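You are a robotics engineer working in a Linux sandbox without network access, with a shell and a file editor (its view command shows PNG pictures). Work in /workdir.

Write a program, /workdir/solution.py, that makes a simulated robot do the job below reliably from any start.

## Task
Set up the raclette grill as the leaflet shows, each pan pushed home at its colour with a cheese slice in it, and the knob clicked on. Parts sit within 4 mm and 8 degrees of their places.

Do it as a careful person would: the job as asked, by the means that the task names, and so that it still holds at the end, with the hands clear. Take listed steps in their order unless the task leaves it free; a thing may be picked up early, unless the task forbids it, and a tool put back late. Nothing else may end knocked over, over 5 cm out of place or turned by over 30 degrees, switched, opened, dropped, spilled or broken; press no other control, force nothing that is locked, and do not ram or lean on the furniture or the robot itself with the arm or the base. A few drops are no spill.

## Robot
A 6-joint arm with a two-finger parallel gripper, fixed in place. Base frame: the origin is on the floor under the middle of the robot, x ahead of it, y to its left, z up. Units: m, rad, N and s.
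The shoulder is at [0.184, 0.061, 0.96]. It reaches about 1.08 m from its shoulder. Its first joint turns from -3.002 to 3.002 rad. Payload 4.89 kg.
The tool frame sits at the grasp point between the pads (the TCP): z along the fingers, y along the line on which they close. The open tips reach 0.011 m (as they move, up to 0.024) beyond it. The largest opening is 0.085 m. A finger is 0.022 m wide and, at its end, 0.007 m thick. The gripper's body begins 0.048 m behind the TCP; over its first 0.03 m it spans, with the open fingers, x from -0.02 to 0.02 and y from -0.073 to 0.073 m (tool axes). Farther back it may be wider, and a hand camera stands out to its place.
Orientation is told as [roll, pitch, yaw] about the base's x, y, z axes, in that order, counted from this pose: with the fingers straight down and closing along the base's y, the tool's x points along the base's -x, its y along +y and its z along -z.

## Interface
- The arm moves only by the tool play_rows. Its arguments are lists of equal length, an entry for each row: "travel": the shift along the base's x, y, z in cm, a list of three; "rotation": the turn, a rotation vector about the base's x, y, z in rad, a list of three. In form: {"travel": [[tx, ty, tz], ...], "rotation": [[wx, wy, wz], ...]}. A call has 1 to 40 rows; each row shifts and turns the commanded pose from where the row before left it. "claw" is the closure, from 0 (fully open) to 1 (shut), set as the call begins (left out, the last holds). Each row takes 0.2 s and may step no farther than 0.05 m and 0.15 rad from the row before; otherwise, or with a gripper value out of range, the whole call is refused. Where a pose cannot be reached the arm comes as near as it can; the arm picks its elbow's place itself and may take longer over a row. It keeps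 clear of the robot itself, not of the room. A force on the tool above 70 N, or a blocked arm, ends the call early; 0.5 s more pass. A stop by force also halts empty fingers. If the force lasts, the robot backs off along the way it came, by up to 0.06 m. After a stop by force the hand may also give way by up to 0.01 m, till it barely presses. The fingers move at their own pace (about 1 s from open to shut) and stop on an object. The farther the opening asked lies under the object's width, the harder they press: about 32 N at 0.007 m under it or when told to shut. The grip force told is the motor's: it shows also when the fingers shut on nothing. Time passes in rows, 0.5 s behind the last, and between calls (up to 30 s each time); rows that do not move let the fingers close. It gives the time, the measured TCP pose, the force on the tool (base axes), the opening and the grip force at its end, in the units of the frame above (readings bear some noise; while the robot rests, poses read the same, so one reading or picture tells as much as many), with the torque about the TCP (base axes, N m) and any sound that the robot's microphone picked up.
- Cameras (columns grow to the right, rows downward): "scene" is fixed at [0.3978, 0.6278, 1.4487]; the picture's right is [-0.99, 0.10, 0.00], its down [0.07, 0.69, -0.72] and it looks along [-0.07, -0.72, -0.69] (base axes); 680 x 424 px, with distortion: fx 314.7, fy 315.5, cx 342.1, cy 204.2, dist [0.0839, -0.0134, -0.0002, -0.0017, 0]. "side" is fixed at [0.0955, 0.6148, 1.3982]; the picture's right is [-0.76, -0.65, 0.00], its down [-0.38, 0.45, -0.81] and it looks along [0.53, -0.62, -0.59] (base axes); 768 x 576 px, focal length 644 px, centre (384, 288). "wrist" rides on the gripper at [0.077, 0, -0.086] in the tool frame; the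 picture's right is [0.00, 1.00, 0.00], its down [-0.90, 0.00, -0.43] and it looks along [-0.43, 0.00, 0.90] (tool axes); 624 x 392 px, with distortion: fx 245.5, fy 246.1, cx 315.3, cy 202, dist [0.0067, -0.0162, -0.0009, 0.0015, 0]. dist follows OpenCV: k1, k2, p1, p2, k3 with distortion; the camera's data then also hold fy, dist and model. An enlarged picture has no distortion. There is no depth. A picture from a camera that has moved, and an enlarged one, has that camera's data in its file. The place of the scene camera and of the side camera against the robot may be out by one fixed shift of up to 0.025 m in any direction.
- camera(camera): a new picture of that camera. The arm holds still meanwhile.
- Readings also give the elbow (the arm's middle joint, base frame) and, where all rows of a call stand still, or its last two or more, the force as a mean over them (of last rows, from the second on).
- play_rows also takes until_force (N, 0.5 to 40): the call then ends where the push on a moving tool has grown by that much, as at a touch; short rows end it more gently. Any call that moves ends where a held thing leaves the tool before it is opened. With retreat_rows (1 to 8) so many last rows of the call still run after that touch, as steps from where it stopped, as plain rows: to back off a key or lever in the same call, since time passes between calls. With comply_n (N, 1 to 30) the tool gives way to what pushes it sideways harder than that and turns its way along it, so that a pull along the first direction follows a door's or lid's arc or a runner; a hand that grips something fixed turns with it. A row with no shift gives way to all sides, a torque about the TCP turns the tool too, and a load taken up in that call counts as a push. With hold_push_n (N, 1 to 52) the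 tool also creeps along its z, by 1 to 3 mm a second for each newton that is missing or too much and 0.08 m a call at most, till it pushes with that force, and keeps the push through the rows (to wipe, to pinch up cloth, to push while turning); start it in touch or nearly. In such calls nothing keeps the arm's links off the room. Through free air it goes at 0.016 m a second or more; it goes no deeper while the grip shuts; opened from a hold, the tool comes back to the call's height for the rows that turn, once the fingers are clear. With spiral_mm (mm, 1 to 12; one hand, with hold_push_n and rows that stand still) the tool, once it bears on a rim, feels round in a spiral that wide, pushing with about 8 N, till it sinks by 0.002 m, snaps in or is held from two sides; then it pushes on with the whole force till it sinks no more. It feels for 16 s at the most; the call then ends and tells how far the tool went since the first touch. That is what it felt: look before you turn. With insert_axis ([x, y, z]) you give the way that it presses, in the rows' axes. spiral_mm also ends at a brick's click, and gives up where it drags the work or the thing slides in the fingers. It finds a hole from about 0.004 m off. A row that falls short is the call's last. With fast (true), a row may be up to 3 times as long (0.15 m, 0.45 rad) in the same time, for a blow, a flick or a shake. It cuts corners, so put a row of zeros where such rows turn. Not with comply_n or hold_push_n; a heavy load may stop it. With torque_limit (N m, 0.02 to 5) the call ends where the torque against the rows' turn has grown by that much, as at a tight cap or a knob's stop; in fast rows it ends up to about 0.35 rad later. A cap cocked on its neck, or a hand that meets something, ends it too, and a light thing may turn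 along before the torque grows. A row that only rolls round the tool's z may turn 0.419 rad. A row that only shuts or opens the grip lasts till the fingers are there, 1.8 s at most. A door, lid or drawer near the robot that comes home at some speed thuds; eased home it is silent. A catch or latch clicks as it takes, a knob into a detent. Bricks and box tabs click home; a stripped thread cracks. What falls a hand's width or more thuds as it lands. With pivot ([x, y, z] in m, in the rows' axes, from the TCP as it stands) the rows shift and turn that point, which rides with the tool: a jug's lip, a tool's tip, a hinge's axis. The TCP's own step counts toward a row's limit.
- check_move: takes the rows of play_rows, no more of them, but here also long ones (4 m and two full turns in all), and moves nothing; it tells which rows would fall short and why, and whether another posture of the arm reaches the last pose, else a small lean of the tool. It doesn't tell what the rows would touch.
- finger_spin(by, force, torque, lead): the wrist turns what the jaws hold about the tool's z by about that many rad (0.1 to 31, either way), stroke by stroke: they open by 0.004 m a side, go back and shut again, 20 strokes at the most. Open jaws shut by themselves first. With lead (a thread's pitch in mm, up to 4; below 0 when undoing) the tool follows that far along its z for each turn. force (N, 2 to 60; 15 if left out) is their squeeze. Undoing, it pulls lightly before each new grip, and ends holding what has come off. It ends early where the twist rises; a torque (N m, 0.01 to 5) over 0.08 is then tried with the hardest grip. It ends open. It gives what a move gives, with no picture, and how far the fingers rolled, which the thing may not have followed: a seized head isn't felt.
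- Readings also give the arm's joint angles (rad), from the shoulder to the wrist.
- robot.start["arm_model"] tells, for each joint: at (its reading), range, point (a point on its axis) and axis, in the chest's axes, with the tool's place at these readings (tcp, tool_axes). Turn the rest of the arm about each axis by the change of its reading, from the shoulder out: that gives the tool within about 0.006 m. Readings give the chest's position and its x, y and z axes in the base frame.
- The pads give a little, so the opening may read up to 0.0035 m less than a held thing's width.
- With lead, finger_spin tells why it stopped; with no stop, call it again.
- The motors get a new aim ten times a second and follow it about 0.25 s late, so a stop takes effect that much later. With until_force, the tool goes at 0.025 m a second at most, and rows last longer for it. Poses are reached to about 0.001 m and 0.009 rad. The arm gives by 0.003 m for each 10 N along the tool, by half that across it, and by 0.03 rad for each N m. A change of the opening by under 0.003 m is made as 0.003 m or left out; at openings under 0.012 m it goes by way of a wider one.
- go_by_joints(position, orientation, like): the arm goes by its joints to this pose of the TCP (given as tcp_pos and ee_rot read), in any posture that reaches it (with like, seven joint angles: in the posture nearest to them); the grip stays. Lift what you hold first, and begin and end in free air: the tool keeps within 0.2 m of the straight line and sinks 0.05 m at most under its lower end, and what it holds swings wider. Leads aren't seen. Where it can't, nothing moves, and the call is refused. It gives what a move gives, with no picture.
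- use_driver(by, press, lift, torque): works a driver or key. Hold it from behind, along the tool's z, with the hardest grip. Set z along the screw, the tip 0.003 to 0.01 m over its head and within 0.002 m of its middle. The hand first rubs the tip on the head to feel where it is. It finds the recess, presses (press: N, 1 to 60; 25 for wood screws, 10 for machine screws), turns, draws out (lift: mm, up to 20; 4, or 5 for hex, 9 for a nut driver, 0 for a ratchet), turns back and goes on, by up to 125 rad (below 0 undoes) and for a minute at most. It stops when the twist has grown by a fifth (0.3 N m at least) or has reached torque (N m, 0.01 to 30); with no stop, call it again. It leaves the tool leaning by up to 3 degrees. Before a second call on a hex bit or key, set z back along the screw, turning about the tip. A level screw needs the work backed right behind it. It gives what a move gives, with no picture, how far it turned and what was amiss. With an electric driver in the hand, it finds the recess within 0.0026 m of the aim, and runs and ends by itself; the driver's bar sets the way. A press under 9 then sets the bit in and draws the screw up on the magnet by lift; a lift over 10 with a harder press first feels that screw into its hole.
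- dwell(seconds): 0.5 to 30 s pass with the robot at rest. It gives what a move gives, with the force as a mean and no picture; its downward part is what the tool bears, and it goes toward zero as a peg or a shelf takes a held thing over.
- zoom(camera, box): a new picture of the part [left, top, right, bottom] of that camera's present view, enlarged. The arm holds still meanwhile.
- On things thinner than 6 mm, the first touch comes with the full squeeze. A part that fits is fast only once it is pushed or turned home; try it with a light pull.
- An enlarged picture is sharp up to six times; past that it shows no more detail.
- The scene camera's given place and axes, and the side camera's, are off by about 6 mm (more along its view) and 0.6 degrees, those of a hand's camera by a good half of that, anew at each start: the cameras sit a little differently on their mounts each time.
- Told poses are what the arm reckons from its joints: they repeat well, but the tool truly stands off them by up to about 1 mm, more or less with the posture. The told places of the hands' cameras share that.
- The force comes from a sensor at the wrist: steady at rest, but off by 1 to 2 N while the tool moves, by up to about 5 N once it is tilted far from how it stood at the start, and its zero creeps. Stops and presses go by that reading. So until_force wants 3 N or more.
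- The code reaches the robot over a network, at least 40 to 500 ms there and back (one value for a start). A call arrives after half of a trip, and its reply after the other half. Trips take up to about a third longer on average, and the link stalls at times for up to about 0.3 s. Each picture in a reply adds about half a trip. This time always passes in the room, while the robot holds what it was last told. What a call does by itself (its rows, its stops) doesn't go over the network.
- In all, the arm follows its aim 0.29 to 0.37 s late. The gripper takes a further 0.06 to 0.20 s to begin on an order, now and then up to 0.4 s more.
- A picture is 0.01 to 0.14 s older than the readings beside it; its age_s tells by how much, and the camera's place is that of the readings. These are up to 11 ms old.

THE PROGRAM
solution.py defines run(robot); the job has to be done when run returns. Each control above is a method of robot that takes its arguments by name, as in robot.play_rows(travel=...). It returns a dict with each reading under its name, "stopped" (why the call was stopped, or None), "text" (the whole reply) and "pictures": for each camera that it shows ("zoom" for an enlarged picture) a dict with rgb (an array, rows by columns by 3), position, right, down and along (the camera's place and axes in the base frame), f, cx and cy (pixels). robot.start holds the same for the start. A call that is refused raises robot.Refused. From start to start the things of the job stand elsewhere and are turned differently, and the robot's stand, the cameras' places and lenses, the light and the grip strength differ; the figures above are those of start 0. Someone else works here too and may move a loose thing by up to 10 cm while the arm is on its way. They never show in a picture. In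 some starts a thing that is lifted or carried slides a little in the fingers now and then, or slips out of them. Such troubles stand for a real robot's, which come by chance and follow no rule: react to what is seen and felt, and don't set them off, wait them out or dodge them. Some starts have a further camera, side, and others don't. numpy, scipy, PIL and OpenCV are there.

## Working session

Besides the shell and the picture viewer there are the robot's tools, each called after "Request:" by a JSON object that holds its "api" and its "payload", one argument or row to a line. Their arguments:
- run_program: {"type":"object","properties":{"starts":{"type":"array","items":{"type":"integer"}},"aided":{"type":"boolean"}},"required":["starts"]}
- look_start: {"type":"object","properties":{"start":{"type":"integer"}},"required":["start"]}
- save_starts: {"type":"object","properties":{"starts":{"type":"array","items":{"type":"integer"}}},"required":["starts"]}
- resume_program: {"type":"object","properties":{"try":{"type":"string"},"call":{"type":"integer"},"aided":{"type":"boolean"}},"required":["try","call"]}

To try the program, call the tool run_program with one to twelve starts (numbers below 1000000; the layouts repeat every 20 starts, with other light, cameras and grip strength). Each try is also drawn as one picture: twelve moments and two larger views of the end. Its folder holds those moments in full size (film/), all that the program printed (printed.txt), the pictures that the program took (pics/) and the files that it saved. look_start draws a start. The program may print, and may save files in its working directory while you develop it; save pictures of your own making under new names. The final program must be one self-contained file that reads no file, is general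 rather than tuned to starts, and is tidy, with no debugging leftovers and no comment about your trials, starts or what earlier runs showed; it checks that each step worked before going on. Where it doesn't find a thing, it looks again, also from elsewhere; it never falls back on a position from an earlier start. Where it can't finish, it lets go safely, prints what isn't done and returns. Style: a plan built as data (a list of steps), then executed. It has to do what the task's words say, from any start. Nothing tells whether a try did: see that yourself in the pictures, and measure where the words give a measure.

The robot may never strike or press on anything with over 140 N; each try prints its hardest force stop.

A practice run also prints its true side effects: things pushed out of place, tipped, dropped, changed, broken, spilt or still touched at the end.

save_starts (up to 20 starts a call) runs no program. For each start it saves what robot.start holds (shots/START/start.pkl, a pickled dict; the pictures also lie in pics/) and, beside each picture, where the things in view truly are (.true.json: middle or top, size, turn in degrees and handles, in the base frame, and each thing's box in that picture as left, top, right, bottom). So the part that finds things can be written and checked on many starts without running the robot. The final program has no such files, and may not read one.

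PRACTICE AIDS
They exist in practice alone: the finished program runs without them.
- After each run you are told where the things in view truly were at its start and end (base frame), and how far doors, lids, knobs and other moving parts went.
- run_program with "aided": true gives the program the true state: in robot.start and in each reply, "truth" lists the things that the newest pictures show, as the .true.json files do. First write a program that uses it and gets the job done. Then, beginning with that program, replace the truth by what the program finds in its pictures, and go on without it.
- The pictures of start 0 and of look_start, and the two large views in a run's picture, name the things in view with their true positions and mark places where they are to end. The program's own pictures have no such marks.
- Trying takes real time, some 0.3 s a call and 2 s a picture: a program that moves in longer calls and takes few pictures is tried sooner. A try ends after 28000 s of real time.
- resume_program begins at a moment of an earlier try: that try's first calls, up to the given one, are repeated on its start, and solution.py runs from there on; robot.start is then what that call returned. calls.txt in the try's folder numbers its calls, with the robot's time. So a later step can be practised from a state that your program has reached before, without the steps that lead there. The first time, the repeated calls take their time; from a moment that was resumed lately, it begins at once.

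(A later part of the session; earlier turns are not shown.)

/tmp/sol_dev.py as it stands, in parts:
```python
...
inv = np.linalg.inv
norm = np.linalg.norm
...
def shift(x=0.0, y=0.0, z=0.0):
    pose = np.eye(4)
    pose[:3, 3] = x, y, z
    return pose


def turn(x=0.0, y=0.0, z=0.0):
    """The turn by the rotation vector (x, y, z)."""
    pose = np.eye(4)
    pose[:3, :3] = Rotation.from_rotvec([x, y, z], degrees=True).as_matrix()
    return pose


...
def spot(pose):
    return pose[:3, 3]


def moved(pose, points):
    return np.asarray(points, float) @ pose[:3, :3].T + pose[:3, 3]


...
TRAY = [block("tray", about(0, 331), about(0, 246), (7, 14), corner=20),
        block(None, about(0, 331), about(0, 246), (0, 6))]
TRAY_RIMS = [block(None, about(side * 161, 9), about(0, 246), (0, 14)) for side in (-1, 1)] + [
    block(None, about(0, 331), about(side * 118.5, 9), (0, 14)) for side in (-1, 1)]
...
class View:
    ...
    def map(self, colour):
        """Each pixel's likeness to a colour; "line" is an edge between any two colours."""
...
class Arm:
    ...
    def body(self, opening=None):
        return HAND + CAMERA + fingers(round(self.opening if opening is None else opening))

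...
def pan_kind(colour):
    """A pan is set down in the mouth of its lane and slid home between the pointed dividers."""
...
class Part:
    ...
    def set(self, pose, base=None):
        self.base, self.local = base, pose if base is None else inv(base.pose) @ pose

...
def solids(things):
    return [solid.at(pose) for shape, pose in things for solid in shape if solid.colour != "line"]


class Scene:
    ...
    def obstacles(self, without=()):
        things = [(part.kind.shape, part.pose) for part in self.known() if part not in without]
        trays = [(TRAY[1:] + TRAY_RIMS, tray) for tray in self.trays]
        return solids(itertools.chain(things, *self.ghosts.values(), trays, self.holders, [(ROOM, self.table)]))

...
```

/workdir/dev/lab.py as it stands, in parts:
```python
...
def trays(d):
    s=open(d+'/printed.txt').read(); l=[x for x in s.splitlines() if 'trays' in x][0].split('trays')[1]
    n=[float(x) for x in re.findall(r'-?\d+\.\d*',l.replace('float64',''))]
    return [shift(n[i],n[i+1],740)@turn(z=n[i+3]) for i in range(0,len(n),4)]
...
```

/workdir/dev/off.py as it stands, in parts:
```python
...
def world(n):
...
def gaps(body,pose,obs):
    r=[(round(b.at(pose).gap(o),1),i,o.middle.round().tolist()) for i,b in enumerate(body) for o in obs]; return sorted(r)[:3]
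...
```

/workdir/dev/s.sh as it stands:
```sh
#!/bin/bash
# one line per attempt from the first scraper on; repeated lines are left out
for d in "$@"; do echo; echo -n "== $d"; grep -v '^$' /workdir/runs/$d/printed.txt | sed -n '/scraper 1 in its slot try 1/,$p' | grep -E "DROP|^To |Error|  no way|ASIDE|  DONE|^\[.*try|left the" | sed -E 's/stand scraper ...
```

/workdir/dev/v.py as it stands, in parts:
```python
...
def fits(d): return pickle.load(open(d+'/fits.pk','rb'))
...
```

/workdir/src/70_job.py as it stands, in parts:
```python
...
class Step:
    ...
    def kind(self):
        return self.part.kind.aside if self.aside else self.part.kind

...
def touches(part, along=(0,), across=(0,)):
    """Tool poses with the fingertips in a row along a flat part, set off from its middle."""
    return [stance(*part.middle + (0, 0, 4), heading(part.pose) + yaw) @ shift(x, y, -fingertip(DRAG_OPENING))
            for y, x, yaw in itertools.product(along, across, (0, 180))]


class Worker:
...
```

```bash
cd /workdir; dev/s.sh 027_start9{3,4,5,6,7}
```

```text
== 027_start931.1 | DROP scraper 5 / 30 [ 499. -399. 938.] 
1.2 | To 1: not to be seen. 
2.1 | DROP scraper 17 / 29 [ 587. -101. 936.] 
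2.2 | no way {('pick', False): 96} [ 427. -204. 744.] [1. 0. 0.] | choose ASIDE 4 pick [ 406. -204. 766. -180. 0. 1.] 
2.3 | DONE 
3.1 | DROP scraper 21 / 33 [596. -52. 986.] 
3.2 | DONE 
4.1 | DROP scraper 31 / 34 [564. 146. 963.] 
4.2 | DONE 
1.6 | To 1: not to be seen. 

== 027_start941.1 | DROP scraper 15 / 30 [501. -61. 937.] 
1.2 | DONE 
2.1 | DROP scraper 7 / 33 [ 493. -296. 987.] 
2.2 | To 2: stuck. 
2.3 | DONE 
3.1 | To 3: not where it was. 
3.2 | To 3: the fingers missed the scraper. 
3.5 | To 3: not where it was. 
4.1 | DROP scraper 27 / 29 [499. 247. 937.] 
4.2 | DONE 
3.6 | To 3: not where it was. 

== 027_start951.1 | DROP scraper 4 / 32 [ 493. -273. 927.] 
1.2 | DONE 
2.1 | DROP scraper 4 / 30 [ 554. -273. 937.] 
2.2 | DONE 
3.1 | DROP scraper 14 / 32 [591. -53. 957.] 
3.2 | no way {('pick', False): 48} [666. -43. 744.] [1. 0.1 0. ] | no way {('pick', False): 26} [666. -43. 744.] [1. 0.1 0. ] | To 3: NOWAY 
4.1 | DROP scraper 20 / 29 [574. 139. 918.] 
4.2 | no way {('pick', False): 96} [558. 192. 823.] [-0.1 1. 0. ] | To 4: NOWAY 
4.4 | DONE 
3.6 | no way {('pick', False): 48} [666. -43. 744.] [1. 0.1 0. ] | no way {('pick', False): 26} [666. -43. 744.] [1. 0.1 0. ] | To 3: NOWAY 

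== 027_start961.1 | DROP scraper 12 / 30 [ 643. -183. 938.] 
1.2 | DONE 
2.1 | DROP scraper 19 / 29 [693. -1. 937.] 
2.2 | no way {('pick', False): 96} [729. 39. 824.] [0.7 0.8 0. ] | choose ASIDE 0 pick [ 738. 49. 846. -130. 0. 0.] 
2.3 | DONE 
3.1 | DROP scraper 17 / 33 [697. -99. 987.] 
3.2 | no way {('pick', False): 72} [ 750. -141. 745.] [ 1. -0. 0.] | no way {('pick', False): 32} [ 750. -141. 745.] [ 1. -0. 0.] | To 3: NOWAY 
4.1 | DROP scraper 2 / 29 [ 760. -373. 894.] 
4.2 | DONE 
3.6 | no way {('pick', False): 72} [ 750. -141. 745.] [ 1. -0. 0.] | no way {('pick', False): 32} [ 750. -141. 745.] [ 1. -0. 0.] | To 3: NOWAY 

== 027_start971.1 | DROP scraper 16 / 32 [610. -58. 947.] 
1.2 | no way {('pick', False): 96} [543. -63. 763.] [-0.1 -0.3 1. ] [0.4 0.9 0.3] | choose ASIDE 10 pick [ 536. -81. 782. -112. -0. -1.] | To 1: not where it was. 
2.1 | DROP scraper 20 / 30 [643. 63. 937.] 
2.2 | DONE 
3.1 | DROP scraper 27 / 34 [641. 182. 986.] 
3.2 | no way {('pick', False): 96} [762. 107. 743.] [-0.9 0.5 0. ] | choose ASIDE 0 pick [750. 113. 766. -31. 1. 1.] 
3.3 | ! 1359s LEFT r5 [696.7 381.2 923.9] 
3.4 | DONE 
4.1 | DROP scraper 19 / 34 [656. -9. 986.] 
4.2 | To 4: not where it was. 
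1.6 | no way {('pick', False): 96} [543. -63. 763.] [-0.1 -0.3 1. ] [0.4 0.9 0.3] | choose ASIDE 10 pick [ 536. -82. 782. -112. -0. -1.] | To 1: not where it was. 
4.6 | To 4: not where it was. 
```

```bash
cd /workdir/dev; export OMP_NUM_THREADS=1; grep -h "mount" ../runs/027_start92/printed.txt | cut -c1-250; cat > /tmp/o2.py <<'EOF'
from off import *
from v import fits
F=[f for f in fits('/workdir/runs/027_start92') if f['name']=='red'][-1]; P=F['pose']; print(P)
sc,plan=world(3); k=pan_kind('red')
import re
l=[l for l in open('/workdir/runs/027_start92/printed.txt') if 'mount' in l][0]
T=re.findall(r'array\(\[([^\]]*)\]\), np.float64\(([^)]*)\)',l); trays=[shift(*map(float,a.split(',')))@turn(z=float(b)) for a,b in T]
obs=solids([(TRAY[1:]+TRAY_RIMS,t) for t in trays])
for g in k.grasps: print(g,gaps(sc.arm.body(g.width+7),P@g.tool,obs)[:2], gaps(sc.arm.body(g.width+7),P@g.tool,solids([(k.shape,P)]))[:1])
EOF
PYTHONPATH=$PYTHONPATH:/workdir/dev python /tmp/o2.py; python v.py 027_start92 72 73
```

```text
[103s] mount [0.6 1.4 4.3] [-0.2 -0.3 -0.5] grill [503.7  40.9 740.2] -90.0 trays [(array([498., 362., 740.]), np.float64(0.1)), (array([ 499., -279.,  740.]), np.float64(-0.0))]
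[[  0.87   0.5   -0.   383.21]
 [ -0.5    0.87   0.   312.13]
 [  0.    -0.     1.   746.65]
 [  0.     0.     0.     1.  ]]
Grasp(tip=(0, -55, 5), spin=90, lean=14, width=16, short=0) [(np.float64(-4.3), 5, [337.0, 362.0, 747.0]), (np.float64(-3.3), 3, [498.0, 244.0, 747.0])] [(np.float64(3.3), 3, [365.0, 280.0, 758.0])]
Grasp(tip=(0, -55, 5), spin=90, lean=0, width=16, short=0) [(np.float64(-2.1), 3, [498.0, 244.0, 747.0]), (np.float64(-2.1), 5, [337.0, 362.0, 747.0])] [(np.float64(3.3), 3, [365.0, 280.0, 758.0])]
Grasp(tip=(0, -55, 5), spin=90, lean=-15, width=16, short=0) [(np.float64(-4.5), 3, [498.0, 244.0, 747.0]), (np.float64(-4.5), 5, [337.0, 362.0, 747.0])] [(np.float64(3.3), 3, [365.0, 280.0, 758.0])]
Grasp(tip=(0, -35, 5), spin=90, lean=14, width=16, short=0) [(np.float64(-1.6), 5, [337.0, 362.0, 747.0]), (np.float64(3.7), 3, [498.0, 362.0, 743.0])] [(np.float64(3.3), 3, [365.0, 280.0, 758.0])]
Grasp(tip=(0, -35, 5), spin=90, lean=0, width=16, short=0) [(np.float64(-2.1), 5, [337.0, 362.0, 747.0]), (np.float64(5.9), 3, [498.0, 362.0, 743.0])] [(np.float64(3.3), 3, [365.0, 280.0, 758.0])]
Grasp(tip=(0, -35, 5), spin=90, lean=-15, width=16, short=0) [(np.float64(-4.5), 5, [337.0, 362.0, 747.0]), (np.float64(0.4), 3, [498.0, 244.0, 747.0])] [(np.float64(3.3), 3, [365.0, 280.0, 758.0])]
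Grasp(tip=(0, -55, 7.5), spin=90, lean=25, width=16, short=32) [(np.float64(-3.4), 5, [337.0, 362.0, 747.0]), (np.float64(-1.6), 3, [498.0, 244.0, 747.0])] [(np.float64(3.4), 3, [365.0, 280.0, 758.0])]
Grasp(tip=(0, -55, 7.5), spin=90, lean=32, width=16, short=32) [(np.float64(-4.1), 5, [337.0, 362.0, 747.0]), (np.float64(-0.3), 3, [498.0, 244.0, 747.0])] [(np.float64(3.3), 3, [365.0, 280.0, 758.0])]
```

View /workdir/dev/v/a.png

```text
The path /workdir/dev/v/a.png does not exist. Please provide a valid path.
```

```bash
cd /workdir; grep -v '^$' runs/027_start93/printed.txt | sed -n '/scraper 1 in its slot try 2/,/scraper 1 in its slot try 3/p' | cut -c1-190 | head -12;  grep -v '^$' runs/027_start94/printed.txt | sed -n '/scraper 3 in its slot try 1/,/scraper 3 in its slot try 4/p' | grep -v "study grill" | cut -c1-190 | head -24
```

```text
[908s] stand scraper 1 in its slot try 2
    fit study grill v[81, 82] sup 0.82 d [-0.5  0.1  0. ] [0. 0. 0.] 
    candidates scraper v[83, 84] [(0.37, [508.0, -362.0, 749.0], 90), (0.37, [507.0, -362.0, 749.0], 90), (0.37, [506.0, -356.0, 749.0], 90)] truth []
    FAIL study scraper v[85, 86] sup 0.32(max 0.34) d [0. 0. 0.] [-0.  0.  0.] 
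    FAIL study scraper v[87, 88] sup 0.26(max 0.35) d [0. 0. 0.] [ 0. -0.  0.] 
    candidates scraper v[89, 90] [(0.42, [507.0, -358.0, 750.0], 90), (0.42, [507.0, -358.0, 750.0], 90), (0.42, [507.0, -358.0, 750.0], 90)] truth []
    FAIL study scraper v[91, 92] sup 0.35(max 0.35) d [0. 0. 0.] [-0. -0.  0.] 
    FAIL study scraper v[93, 94] sup 0.29(max 0.36) d [0. 0. 0.] [-0. -0. -0.] 
    candidates scraper v[95, 96] [] truth []
    candidates scraper v[97, 98] [(0.16, [734.0, -442.0, 750.0], 90), (0.16, [486.0, -311.0, 750.0], 90), (0.15, [759.0, -443.0, 750.0], 90)] truth []
    candidates scraper v[99, 100] [(0.19, [670.0, -355.0, 750.0], 90), (0.18, [749.0, -434.0, 750.0], 90), (0.16, [624.0, -436.0, 746.0], 0)] truth []
    candidates scraper v[101, 102] [(0.32, [492.0, -212.0, 750.0], 90), (0.32, [487.0, -213.0, 750.0], 90), (0.32, [486.0, -213.0, 750.0], 90)] truth []
[1193s] stand scraper 3 in its slot try 1
    choose 0 pick [ 543. -320.  863.  -90.   -0.   -0.] put [526. 247. 897.   1.   0.  -0.] 16
    FAIL take scraper v[111] sup 0.17(max 0.18) d [0. 0. 0.] [-0.  0.  0.] 
To stand scraper 3 in its slot: the scraper is not where it was.
    UNDONE [  10.7 -567.1  -33.8] [-0.   0.  89.8]
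[1205s] stand scraper 3 in its slot try 2
    FAIL study scraper v[114, 115] sup 0.08(max 0.12) d [0. 0. 0.] [-0.  0.  0.] 
    FAIL study scraper v[116, 117] sup 0.12(max 0.15) d [0. 0. 0.] [-0.  0.  0.] 
[1271s] mount [ 1.4 -1.   6.4] [-0.4  0.2 -0.5] grill [541.7  92.  740.1] -89.5 trays [(array([548., 410., 740.]), np.float64(0.1)), (array([ 534., -230.,  740.]), np.float64(3.6))]
  stock scraper [0, 0.54] [ 480. -190.  802.] 94 
  stock scraper [0, 0.29] [ 603. -317.  802.] 94 
    choose 0 pick [ 480. -190.  862.  -86.   -0.    0.] put [527. 247. 897.   1.   0.  -0.] 16
    fit take scraper v[123] sup 0.41->0.44#1 d [ 1.3 -1.6  0. ] [-0.   0.   0.1] 
To stand scraper 3 in its slot: the fingers missed the scraper.
    UNDONE [ -49.1 -438.2  -33.9] [ -0.   -0.  -86.9]
[1295s] stand scraper 3 in its slot try 3
    FAIL study scraper v[126, 127] sup 0.10(max 0.31) d [0. 0. 0.] [0. 0. 0.] 
    FAIL study scraper v[128, 129] sup 0.11(max 0.14) d [0. 0. 0.] [0. 0. 0.] 
[1362s] mount [ 1.4 -1.   6.4] [-0.4  0.2 -0.5] grill [541.6  91.9 740.1] -89.4 trays [(array([549., 410., 740.]), np.float64(0.1)), (array([ 535., -231.,  740.]), np.float64(3.5))]
  stock scraper [0, 0.53] [ 480. -189.  802.] 94 
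  stock scraper [0, 0.31] [ 604. -317.  802.] 94 
    choose 0 pick [ 480. -189.  862.  -86.    0.    0.] put [526. 247. 897.   1.   0.  -0.] 16
    fit take scraper v[135] sup 0.46 d [0.3 0.  0. ] [0.  0.  0.1] 
To stand scraper 3 in its slot: the fingers missed the scraper.
```

```bash
cd /workdir/dev; export OMP_NUM_THREADS=1; tail -3 v.py; python v.py 027_start93 85 86 91 92; cp /workdir/v/a.png /tmp/a1.png; python v.py 027_start94 111 114 123 126; cp /workdir/v/a.png /tmp/a2.png; python -c "
import cv2,numpy as np
a=cv2.imread('/tmp/a1.png');b=cv2.imread('/tmp/a2.png');cv2.imwrite('/tmp/a.png',np.vstack([a,b]))"; grep -v '^$' ../runs/027_start94/printed.txt | sed -n '/scraper 2 in its slot try 2/,/scraper 2 in its slot try 3/p' | cut -c1-190
```

```text
                for p,s in zip(v.project(e.points),e.support()): cv2.circle(im,tuple(np.int32(p*16)),24,(0,int(255*s),int(255*(1-s))),-1,cv2.LINE_AA,4)
        cv2.putText(im,txt,(4,16),0,0.55,(255,0,255),2); ims.append(im)
    mont(ims,'/workdir/v/a.png',min(3,len(ims)),w=520,h=325)
[956s] stand scraper 2 in its slot try 2
    fit study grill v[84, 85] sup 0.84 d [ 0.1  0.1 -0. ] [-0.  0.  0.] 
    candidates scraper v[86, 87] [(0.39, [503.0, -273.0, 750.0], 90), (0.39, [503.0, -273.0, 750.0], 90), (0.39, [503.0, -273.0, 750.0], 90)] truth []
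    FAIL study scraper v[88, 89] sup 0.32(max 0.32) d [0. 0. 0.] [-0.  0. -0.] 
    FAIL study scraper v[90, 91] sup 0.31(max 0.33) d [0. 0. 0.] [0. 0. 0.] 
    candidates scraper v[92, 93] [(0.46, [502.0, -275.0, 750.0], 90), (0.46, [502.0, -275.0, 750.0], 90), (0.45, [502.0, -274.0, 750.0], 90)] truth []
    FAIL study scraper v[94, 95] sup 0.31(max 0.33) d [0. 0. 0.] [ 0.  0. -0.] 
    FAIL study scraper v[96, 97] sup 0.31(max 0.33) d [0. 0. 0.] [0. 0. 0.] 
    candidates scraper v[98, 99] [(0.65, [548.0, -320.0, 746.0], 0), (0.31, [488.0, -144.0, 750.0], 90), (0.31, [488.0, -162.0, 750.0], 90)] truth []
    fit study scraper v[100, 101] sup 0.59 d [ 0.1 -0.1  0. ] [-0.   0.   2.9] 
    choose 0 pick [ 548. -320.  863.  -82.   -0.   -0.] put [553. 247. 897.   1.   0.  -0.] 16
    fit take scraper v[102] sup 0.73 d [-0.1 -0.  -0. ] [-0.   0.   0.1] 
    weight 3.2 op 7.2 g 31.6
To stand scraper 2 in its slot: the scraper is stuck.
    move 2/3N TOUCH short [0.2 0.1 1.8] F [0.9, -0.1, -2.0] op 7.2 g 31.6
    UNDONE [ -11.2 -567.4  -33.8] [ -0.   -0.  -82.6]
[1111s] stand scraper 2 in its slot try 3
```

View /tmp/a.png

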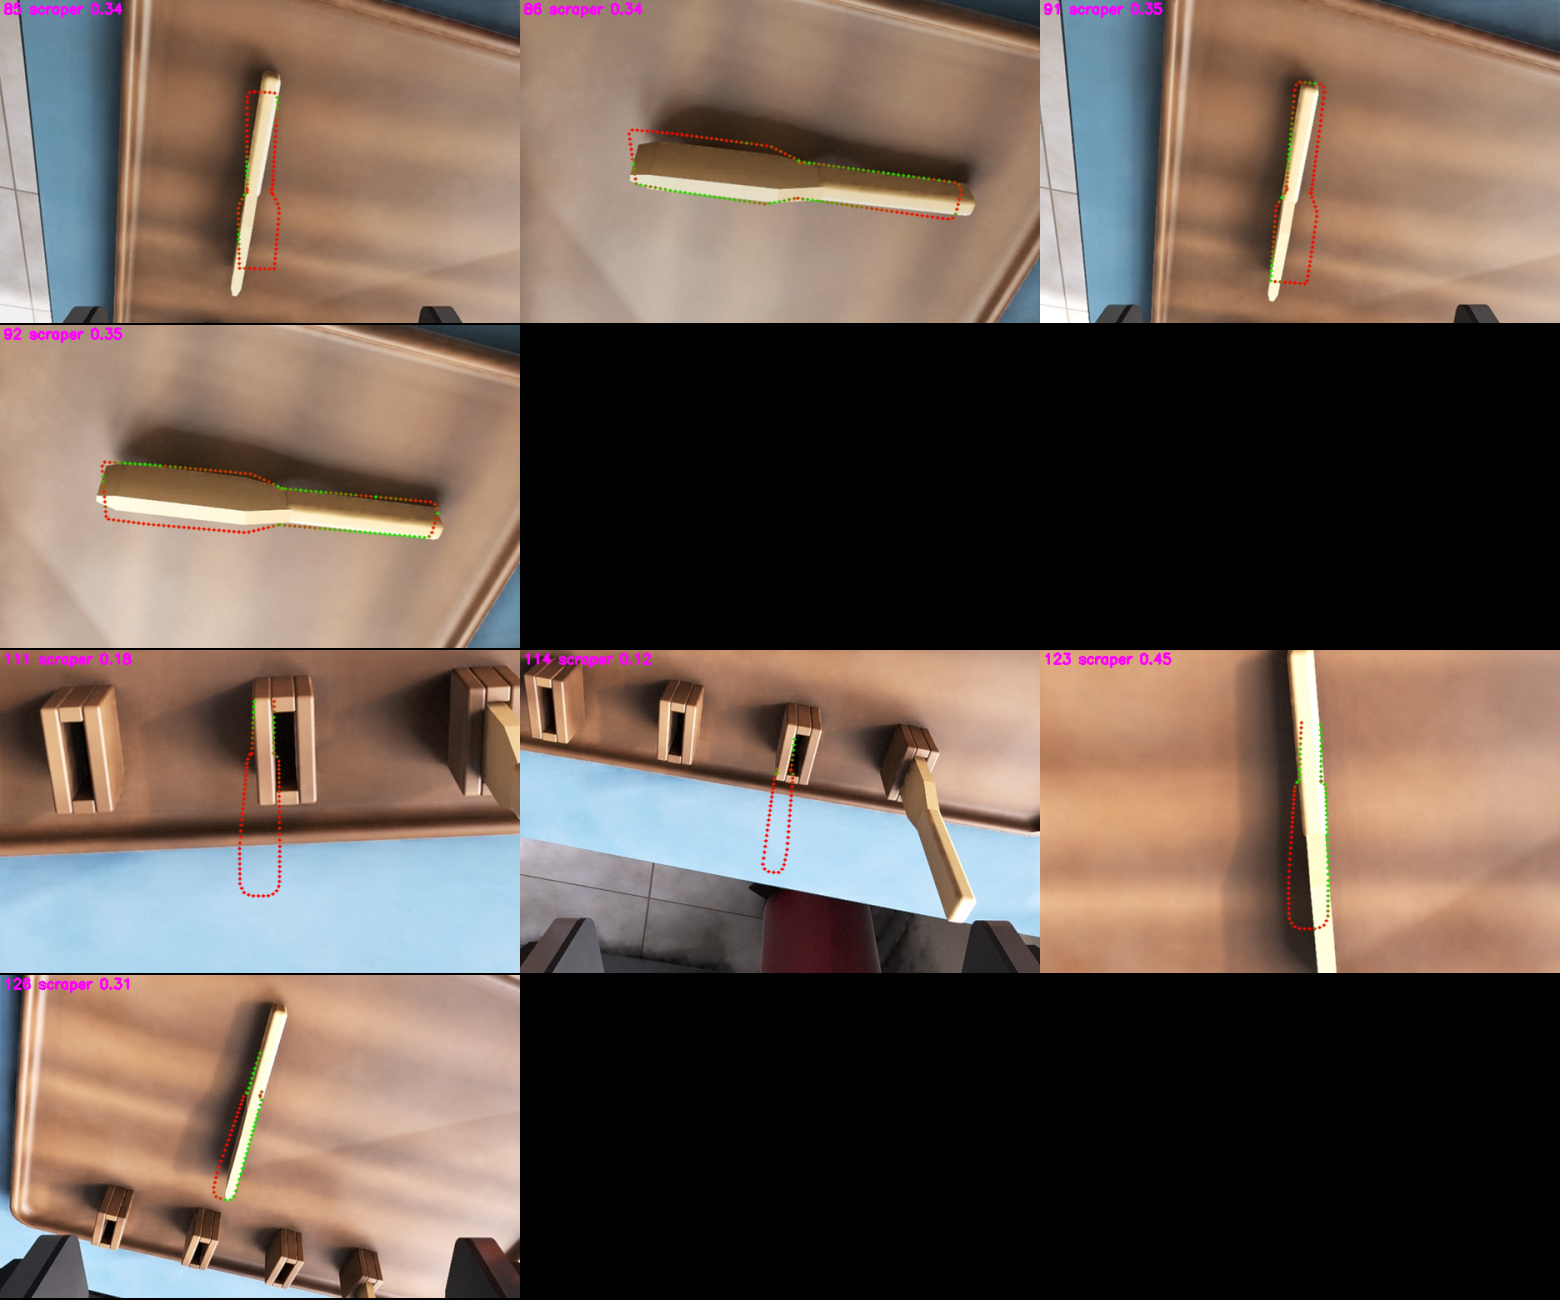

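```bash
cd /workdir/dev; export OMP_NUM_THREADS=1; cat > /tmp/o3.py <<'EOF'
from off import *
from v import fits
import re
def scene_of(run, n, near):
    d='/workdir/runs/'+run; F=fits(d)
    sc,plan=world(n)
    l=[l for l in open(d+'/printed.txt') if 'mount' in l][-1]
    T=re.findall(r'array\(\[([^\]]*)\]\), np.float64\(([^)]*)\)',l); sc.trays=[shift(*map(float,a.split(',')))@turn(z=float(b)) for a,b in T]
    sc.grill.set([f for f in F if f['name']=='grill' and f['ok']][-1]['pose'])
    for s in plan[:-1]:
        if s.part.known: s.part.set(s.goal,s.base)
    P=[f for f in F if f['name']=='scraper' and f['ok'] and f['who']=='study' and norm(moved(f['pose'],(0,0,56))-near)<5][-1]
    plan[-1].part.set(P['pose']); print(P['v'])
    return sc,plan[-1]
for a in (('027_start95',15,(666,-43,744)),('027_start96',16,(750,-141,745))):
    sc,step=scene_of(*a); w=Worker(sc); part=step.part; obs=sc.obstacles([part])
    print(moved(inv(sc.grill.pose),part.middle), moved(inv(sc.trays[1]),part.middle), gaps(part.kind.shape,part.pose,obs))
    for t in touches(part,(0,40,-40),(0,6,-6,11,-11))[::2]: print('  ',spot(t).round(),gaps(sc.arm.body(14),t,obs)[:2])
EOF
PYTHONPATH=$PYTHONPATH:/workdir/dev python /tmp/o3.py | sed 's/np.float64//g'; grep -v '^$' ../runs/027_start97/printed.txt | sed -n '/scraper 1 in its slot try 2/,/scraper 1 in its slot try 3/p;/scraper 4 in its slot try 2/,/scraper 4 in its slot try 3/p' | cut -c1-150 | grep -v "study grill"
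```

```text
[103, 104]
[197.86  86.94   5.81] [ 67.59 138.28   4.2 ] [((0.6), 0, [768.0, 137.0, 720.0]), ((1.5), 1, [598.0, -181.0, 743.0]), ((1.5), 1, [598.0, -62.0, 747.0])]
   [666. -43. 773.] [((0.3), 5, [598.0, -62.0, 747.0]), ((2.2), 5, [598.0, -181.0, 743.0])]
   [666. -49. 773.] [((-5.7), 5, [598.0, -62.0, 747.0]), ((-3.7), 3, [598.0, -62.0, 747.0])]
   [665. -37. 773.] [((1.7), 6, [578.0, -1.0, 780.0]), ((6.3), 5, [598.0, -181.0, 743.0])]
   [666. -54. 773.] [((-5.8), 3, [598.0, -62.0, 747.0]), ((-5.8), 5, [598.0, -62.0, 747.0])]
   [665. -32. 773.] [((-3.3), 6, [578.0, -1.0, 780.0]), ((7.7), 5, [578.0, -1.0, 780.0])]
   [626. -45. 773.] [((-2.3), 5, [598.0, -62.0, 747.0]), ((-0.3), 3, [598.0, -62.0, 747.0])]
   [626. -51. 773.] [((-5.8), 3, [598.0, -62.0, 747.0]), ((-5.8), 5, [598.0, -62.0, 747.0])]
   [625. -39. 773.] [((1.7), 4, [578.0, -1.0, 780.0]), ((1.7), 6, [578.0, -1.0, 780.0])]
   [626. -56. 773.] [((-5.8), 3, [598.0, -62.0, 747.0]), ((-5.8), 5, [598.0, -62.0, 747.0])]
   [625. -34. 773.] [((-3.3), 4, [578.0, -1.0, 780.0]), ((-3.3), 6, [578.0, -1.0, 780.0])]
   [706. -40. 773.] [((2.9), 5, [598.0, -181.0, 743.0]), ((2.9), 5, [598.0, -62.0, 747.0])]
   [706. -46. 773.] [((-3.1), 5, [598.0, -62.0, 747.0]), ((-1.1), 3, [598.0, -62.0, 747.0])]
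   [705. -34. 773.] [((5.2), 6, [578.0, -1.0, 780.0]), ((8.2), 3, [768.0, 137.0, 720.0])]
   [706. -51. 773.] [((-5.8), 3, [598.0, -62.0, 747.0]), ((-5.8), 5, [598.0, -62.0, 747.0])]
   [705. -29. 773.] [((4.1), 6, [578.0, -1.0, 780.0]), ((8.2), 3, [768.0, 137.0, 720.0])]
[103, 104]
[181.96  62.7    4.65] [ 54.13 140.96   4.65] [((-0.0), 1, [689.0, -111.0, 782.0]), ((1.0), 0, [868.0, 37.0, 720.0]), ((1.7), 1, [868.0, 37.0, 720.0])]
   [ 750. -141.  773.] [((-9.6), 6, [689.0, -111.0, 782.0]), ((-3.4), 5, [689.0, -111.0, 782.0])]
   [ 750. -147.  773.] [((-3.6), 6, [689.0, -111.0, 782.0]), ((-0.7), 3, [696.0, -164.0, 747.0])]
   [ 751. -135.  773.] [((-15.5), 6, [689.0, -111.0, 782.0]), ((-9.4), 5, [689.0, -111.0, 782.0])]
   [ 750. -152.  773.] [((-5.4), 3, [696.0, -164.0, 747.0]), ((-5.4), 5, [696.0, -164.0, 747.0])]
   [ 751. -130.  773.] [((-20.4), 6, [689.0, -111.0, 782.0]), ((-14.4), 5, [689.0, -111.0, 782.0])]
   [ 710. -140.  773.] [((-9.6), 4, [689.0, -111.0, 782.0]), ((-9.1), 6, [689.0, -111.0, 782.0])]
   [ 710. -146.  773.] [((-3.6), 4, [689.0, -111.0, 782.0]), ((-3.1), 6, [689.0, -111.0, 782.0])]
   [ 711. -134.  773.] [((-15.5), 4, [689.0, -111.0, 782.0]), ((-15.1), 6, [689.0, -111.0, 782.0])]
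   [ 710. -151.  773.] [((-5.4), 3, [696.0, -164.0, 747.0]), ((-5.4), 5, [696.0, -164.0, 747.0])]
   [ 711. -129.  773.] [((-20.4), 4, [689.0, -111.0, 782.0]), ((-20.1), 6, [689.0, -111.0, 782.0])]
   [ 790. -142.  773.] [((-9.6), 6, [689.0, -111.0, 782.0]), ((5.0), 3, [696.0, -164.0, 747.0])]
   [ 790. -148.  773.] [((-3.6), 6, [689.0, -111.0, 782.0]), ((-0.7), 3, [696.0, -164.0, 747.0])]
   [ 790. -136.  773.] [((-13.3), 6, [689.0, -111.0, 782.0]), ((8.6), 3, [868.0, 37.0, 720.0])]
   [ 790. -153.  773.] [((-5.4), 3, [696.0, -164.0, 747.0]), ((-5.4), 5, [696.0, -164.0, 747.0])]
   [ 791. -131.  773.] [((-13.3), 6, [689.0, -111.0, 782.0]), ((8.6), 3, [868.0, 37.0, 720.0])]
[902s] stand scraper 1 in its slot try 2
    candidates scraper v[89, 90] [(0.37, [581.0, 15.0, 743.0], 90), (0.36, [585.0, 13.0, 743.0], 90), (0.36, [581.0, 15.0, 743.0], 90)] truth []
    FAIL study scraper v[91, 92] sup 0.21(max 0.29) d [0. 0. 0.] [ 0. -0. -0.] 
    fit study scraper v[93, 94] sup 0.18->0.46#13 d [-2.6  0.1 19.3] [15.7 -6.9  6.6] 
    no way {('pick', False): 96} [543. -63. 763.] [-0.1 -0.3  1. ] [0.4 0.9 0.3]
    detour no way False {('pick', False): 96}
    detour no way False {('pick', False): 96}
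    choose ASIDE 10 pick [ 536.  -81.  782. -112.   -0.   -1.] put [635. 417. 773. 150.   0. -18.] 16
    FAIL take scraper v[95] sup 0.22(max 0.25) d [0. 0. 0.] [ 0.  0. -0.] 
To stand scraper 1 in its slot: the scraper is not where it was.
    UNDONE [-150.3 -373.2  -33.5] [-72.1  12.4 -16. ]
[963s] stand scraper 1 in its slot try 3
[1481s] stand scraper 4 in its slot try 2
    candidates scraper v[147, 148] [(0.35, [574.0, 71.0, 743.0], 90), (0.35, [572.0, 70.0, 743.0], 90), (0.35, [569.0, 68.0, 743.0], 90)] truth []
    FAIL study scraper v[149, 150] sup 0.07(max 0.37) d [0. 0. 0.] [-0. -0.  0.] 
    FAIL study scraper v[151, 152] sup 0.13(max 0.39) d [0. 0. 0.] [-0.  0. -0.] 
    candidates scraper v[153, 154] [(0.39, [844.0, -121.0, 743.0], 90), (0.39, [843.0, -121.0, 743.0], 90), (0.38, [844.0, -122.0, 743.0], 90)] truth 
    FAIL study scraper v[155, 156] sup 0.21(max 0.28) d [0. 0. 0.] [ 0. -0. -0.] 
    FAIL study scraper v[157, 158] sup 0.20(max 0.28) d [0. 0. 0.] [-0. -0. -0.] 
    candidates scraper v[159, 160] [(0.34, [560.0, 56.0, 743.0], 90), (0.33, [562.0, 57.0, 743.0], 90), (0.33, [564.0, 58.0, 743.0], 90)] truth []
    fit study scraper v[161, 162] sup 0.21->0.39#13 d [ 2.5 -0.4  3.6] [ 2.2 -1.3 -2.2] 
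    choose 5 pick [469. -12. 767.  34.   1. -42.] put [612. 280. 893.  87.   0.  50.] 16
    FAIL take scraper v[163] sup 0.25(max 0.26) d [0. 0. 0.] [-0.  0.  0.] 
To stand scraper 4 in its slot: the scraper is not where it was.
    UNDONE [ -37.7 -205.8  -30.4] [ 85.6 -41.5 -41.3]
[1601s] stand scraper 4 in its slot try 3
```

```bash
cd /workdir; wc -l src/*.py; ls dev
```

```text
  134 src/10_geometry.py
   79 src/20_shapes.py
  278 src/30_vision.py
  132 src/40_arm.py
  152 src/50_kinds.py
  305 src/60_scene.py
  346 src/70_job.py
 1426 total
ba.py
base.py
bs.py
build.sh
col.py
colours.dat
d.sh
devbuild.sh
dims.dat
dims.py
dims_state.dat
ed.py
fin.py
geo.py
hooks.py
l.sh
lab.py
labels.py
m1.py
m2.py
m3.py
mont.py
off.py
palette.py
rect.py
rough.py
rough_lib.py
s.sh
st.py
summ.py
t.py
train.py
v.py
x.py
x2.py
x3.py
x4.py
x5.py
x6.py
x7.py
x8.py
x_cal.py
```

```bash
cd /workdir; cat src/50_kinds.py
```

```text
# ---------------------------------------------------------------- how each kind of part is handled

SAME = np.eye(4)
ALLOWED = (3.6, 7)  # a little inside the 4 mm and 8 degrees that the task allows

# How far a pose may be out, along and about x, y and z.
STEADY = (1, 1, 0.02, 0.02, 0.02, 0.4)
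NEARLY = (4, 4, 0.1, 0.02, 0.02, 1)
LEVEL = (8, 8, 0.5, 0.02, 0.02, 20)
SEATED = (3, 3, 2, 2, 2, 2.5)
TILTED = (8, 8, 8, 15, 15, 15)
SLID = [(1, 0.7, 1.5, 0.02, 2, 0.02), (1, 0.7, 5, 0.02, 10, 0.02)]  # down and round between pads that close along y


def spun(pose, step, span=360):
    return [turn(z=angle) @ pose for angle in np.arange(0, span, step)]


@dataclass
class Grasp:
    """The fingertips' place in the part's frame, and the part's width between them."""
    tip: tuple
    spin: float
    lean: float
    width: float
    short: float = 0  # how far before its seat the part has to be let go, lest the hand meet the grill

    @property
    def tool(self):
        return stance(*self.tip, self.spin, 0, self.lean) @ shift(z=-fingertip(self.width))


@dataclass
class Leg:
    """A guarded stretch of the way in. A touch within slack of its end counts as getting there."""
    end: np.ndarray
    stride: float
    guard: float = 4
    slack: float = 1


@dataclass
class Kind:
    shape: list
    rests: list                # poses on level ground as it is laid out
    least_support: float
    strays: list = ()          # further poses on level ground, once it has fallen or been moved
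    tilted: tuple = TILTED     # how far it may lie off those poses, where it has come to rest on something
    twins: list = (SAME,)      # turns that leave it looking the same
    grasps: list = ()          # the best first
    endings: list = (SAME,)    # poses against its seat at which it may be let go
    entry: tuple = (0, 0, 45)  # where it is lined up, from that ending
    way_in: list = ()
    way_home: list = ()        # the rest of the way, along a lane in which it can also be gripped anew
    leeway: tuple = (0, 0, 0)  # from how far off its seat it is slid there instead of lifted
    tolerance: tuple = ALLOWED
    weight: float = 0.3
    lift: float = 30
    soft: bool = False
    clicks: bool = False
    holder: list = ()
    grain: float = 3           # the step in which it is searched for
    aside: "Kind" = None       # how it is laid on a tray, where it lies so that it can't be gripped for its seat


def pan_kind(colour):
    """A pan is set down in the mouth of its lane and slid home between the pointed dividers."""
    return Kind(
        pan(colour), spun(SAME, 10), 0.48,
        grasps=[Grasp((0, y, 5), 90, lean, 16) for y in (-55, -35) for lean in (14, 0, -15)]
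        + [Grasp((0, -55, 7.5), 90, lean, 16, short=32) for lean in (25, 32)], entry=(0, -102, 28),
        way_in=[Leg(shift(0, -79, 28), 3, 3), Leg(shift(0, -79, 0), 2, 5, 27), Leg(shift(0, -32, 1), 4, 6)],
        way_home=[Leg(shift(0, -5, 1), 4, 6), Leg(shift(0, 0, 0.5), 1, 4, 5)],
        leeway=(6, 100, 3), tolerance=(2.5, 3), weight=1.4)


def plate_kind(shape, side):
    """A plate is set down on its outer back corner, slid against the two walls there, and levelled."""
    def tipped(x, y, z, outward, backward):
        corner = np.array([67 * side, 52, 0])
        return shift(x * side, y, z) @ shift(*corner) @ turn(-backward, outward * side) @ shift(*-corner)

    return Kind(
        shape, spun(SAME, 10), 0.42,
        grasps=[Grasp((0, 45, 11), spin, lean, 12) for lean in (0, 15, -15) for spin in (0, 180)],
        way_in=[Leg(tipped(-3, -3, 12, 3.5, 4), 5), Leg(tipped(-3, -3, -1.5, 3.5, 4), 1.5, 3, 9),
                *[Leg(tipped(x, y, -0.7, outward, backward), 2, 12, 5) for x, y, outward, backward in (
                    (1.7, -3, 3.5, 4), (1.7, -3, 0, 4), (1.2, 1.7, 0, 4), (0.8, 1.2, 0, 0))]],
        tolerance=(3.6, 3), weight=2.7, grain=6)


ON_EDGE = shift(0, 4, 25) @ turn(x=90)
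SLICE_KIND = Kind(
    SLICE, [turn(z=angle) @ ON_EDGE for angle in (75, 90, 105)], 0.48, strays=spun(SAME, 15, 90) + spun(ON_EDGE, 15, 180),
    twins=spun(SAME, 90) + spun(shift(z=8) @ turn(y=180), 90),
    grasps=[Grasp((0, 11, z), 90 * side, lean * side, 50) for z, lean in ((4, 60), (4.5, 25), (1.5, 0)) for side in (1, -1)],
    endings=spun(shift(0, -24.2, 1.5) @ turn(x=25) @ shift(0, 25, 0), 90), entry=(0, 0, 35),
    way_in=[Leg(shift(z=4), 5), Leg(SAME, 1.5, 3, 3)], leeway=(12, 12, 7), tolerance=(2.3, 7), soft=True, holder=SLICE_HOLDER)
KNOB_KIND = Kind(
    KNOB, [SAME], 0.38, twins=spun(SAME, 90),
    grasps=[Grasp((0, 0, 9), spin, 0, 27.5) for spin in (0, 45)], endings=spun(SAME, 90),
    way_in=[Leg(shift(z=16), 5), Leg(shift(z=8), 1.5, 3, 8)], tolerance=(3.6, 90), clicks=True)
SCRAPER_KIND = Kind(
    SCRAPER, [turn(z=90)], 0.38, strays=spun(shift(0, 56, 3.6) @ turn(x=90), 6), tilted=(8, 8, 8, 15, 2.5, 15),
    twins=spun(SAME, 180), grasps=[Grasp((0, 0, 92), 0, 0, 7)] + [
        Grasp((0, 4, z), 90 * side, lean * side, 12) for z in (98, 75) for lean in (45, 40, 50) for side in (1, -1)],
    endings=spun(SAME, 180) + spun(shift(z=22), 180), entry=(0, 0, 55),
    way_in=[Leg(shift(z=7), 3), Leg(shift(z=-0.7), 1.5, 3, 8)], lift=45, holder=SCRAPER_HOLDER)
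SCRAPER_KIND.aside = replace(
    SCRAPER_KIND, endings=[SAME], entry=(0, 45, 0), way_in=[Leg(shift(y=6), 5), Leg(SAME, 1.5, 3, 6)],
    grasps=[Grasp((0, y, z), 90 * side, lean * side, width) for y, lean in ((-1.5, 90), (1, 72), (1, 108))
            for z, width in ((70, 12), (100, 12), (35, 20.4)) for side in (1, -1)])
GRILL_KIND = Kind(GRILL, [turn(z=angle) for angle in range(-130, -49, 5)], 0.55, grain=8)
TRAY_KIND = Kind(TRAY, [turn(z=angle) for angle in range(-25, 26, 5)], 0.4, grain=8)


class Part:
    """A thing whose pose is kept against what bears it: the hand, the grill, a pan, or else the room."""

    def __init__(self, name, kind):
        self.name, self.kind, self.base, self.local = name, kind, None, None
        self.doubtful, self.laid_out, self.searches = True, True, 0

    @property
    def known(self):
        return self.local is not None and (not isinstance(self.base, Part) or self.base.known)

    @property
    def pose(self):
        return self.local if self.base is None else self.base.pose @ self.local

    @property
    def shape(self):
        """Soft cheese narrows to the opening of the fingers."""
        return cheese(self.base.opening) if self.kind.soft and isinstance(self.base, Arm) else self.kind.shape

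    @property
    def middle(self):
        points = np.vstack([solid.points for solid in self.kind.shape])
        return moved(self.pose, (points.min(axis=0) + points.max(axis=0)) / 2)

    def set(self, pose, base=None):
        self.base, self.local = base, pose if base is None else inv(base.pose) @ pose

    def rides(self, base):
        return self.base is base or isinstance(self.base, Part) and self.base.rides(base)

    def surround(self, margin):
        points = np.vstack([moved(self.pose, solid.points) for solid in self.kind.shape])
        return np.vstack([points + margin * step for step in np.r_[np.eye(3), -np.eye(3)]])
```

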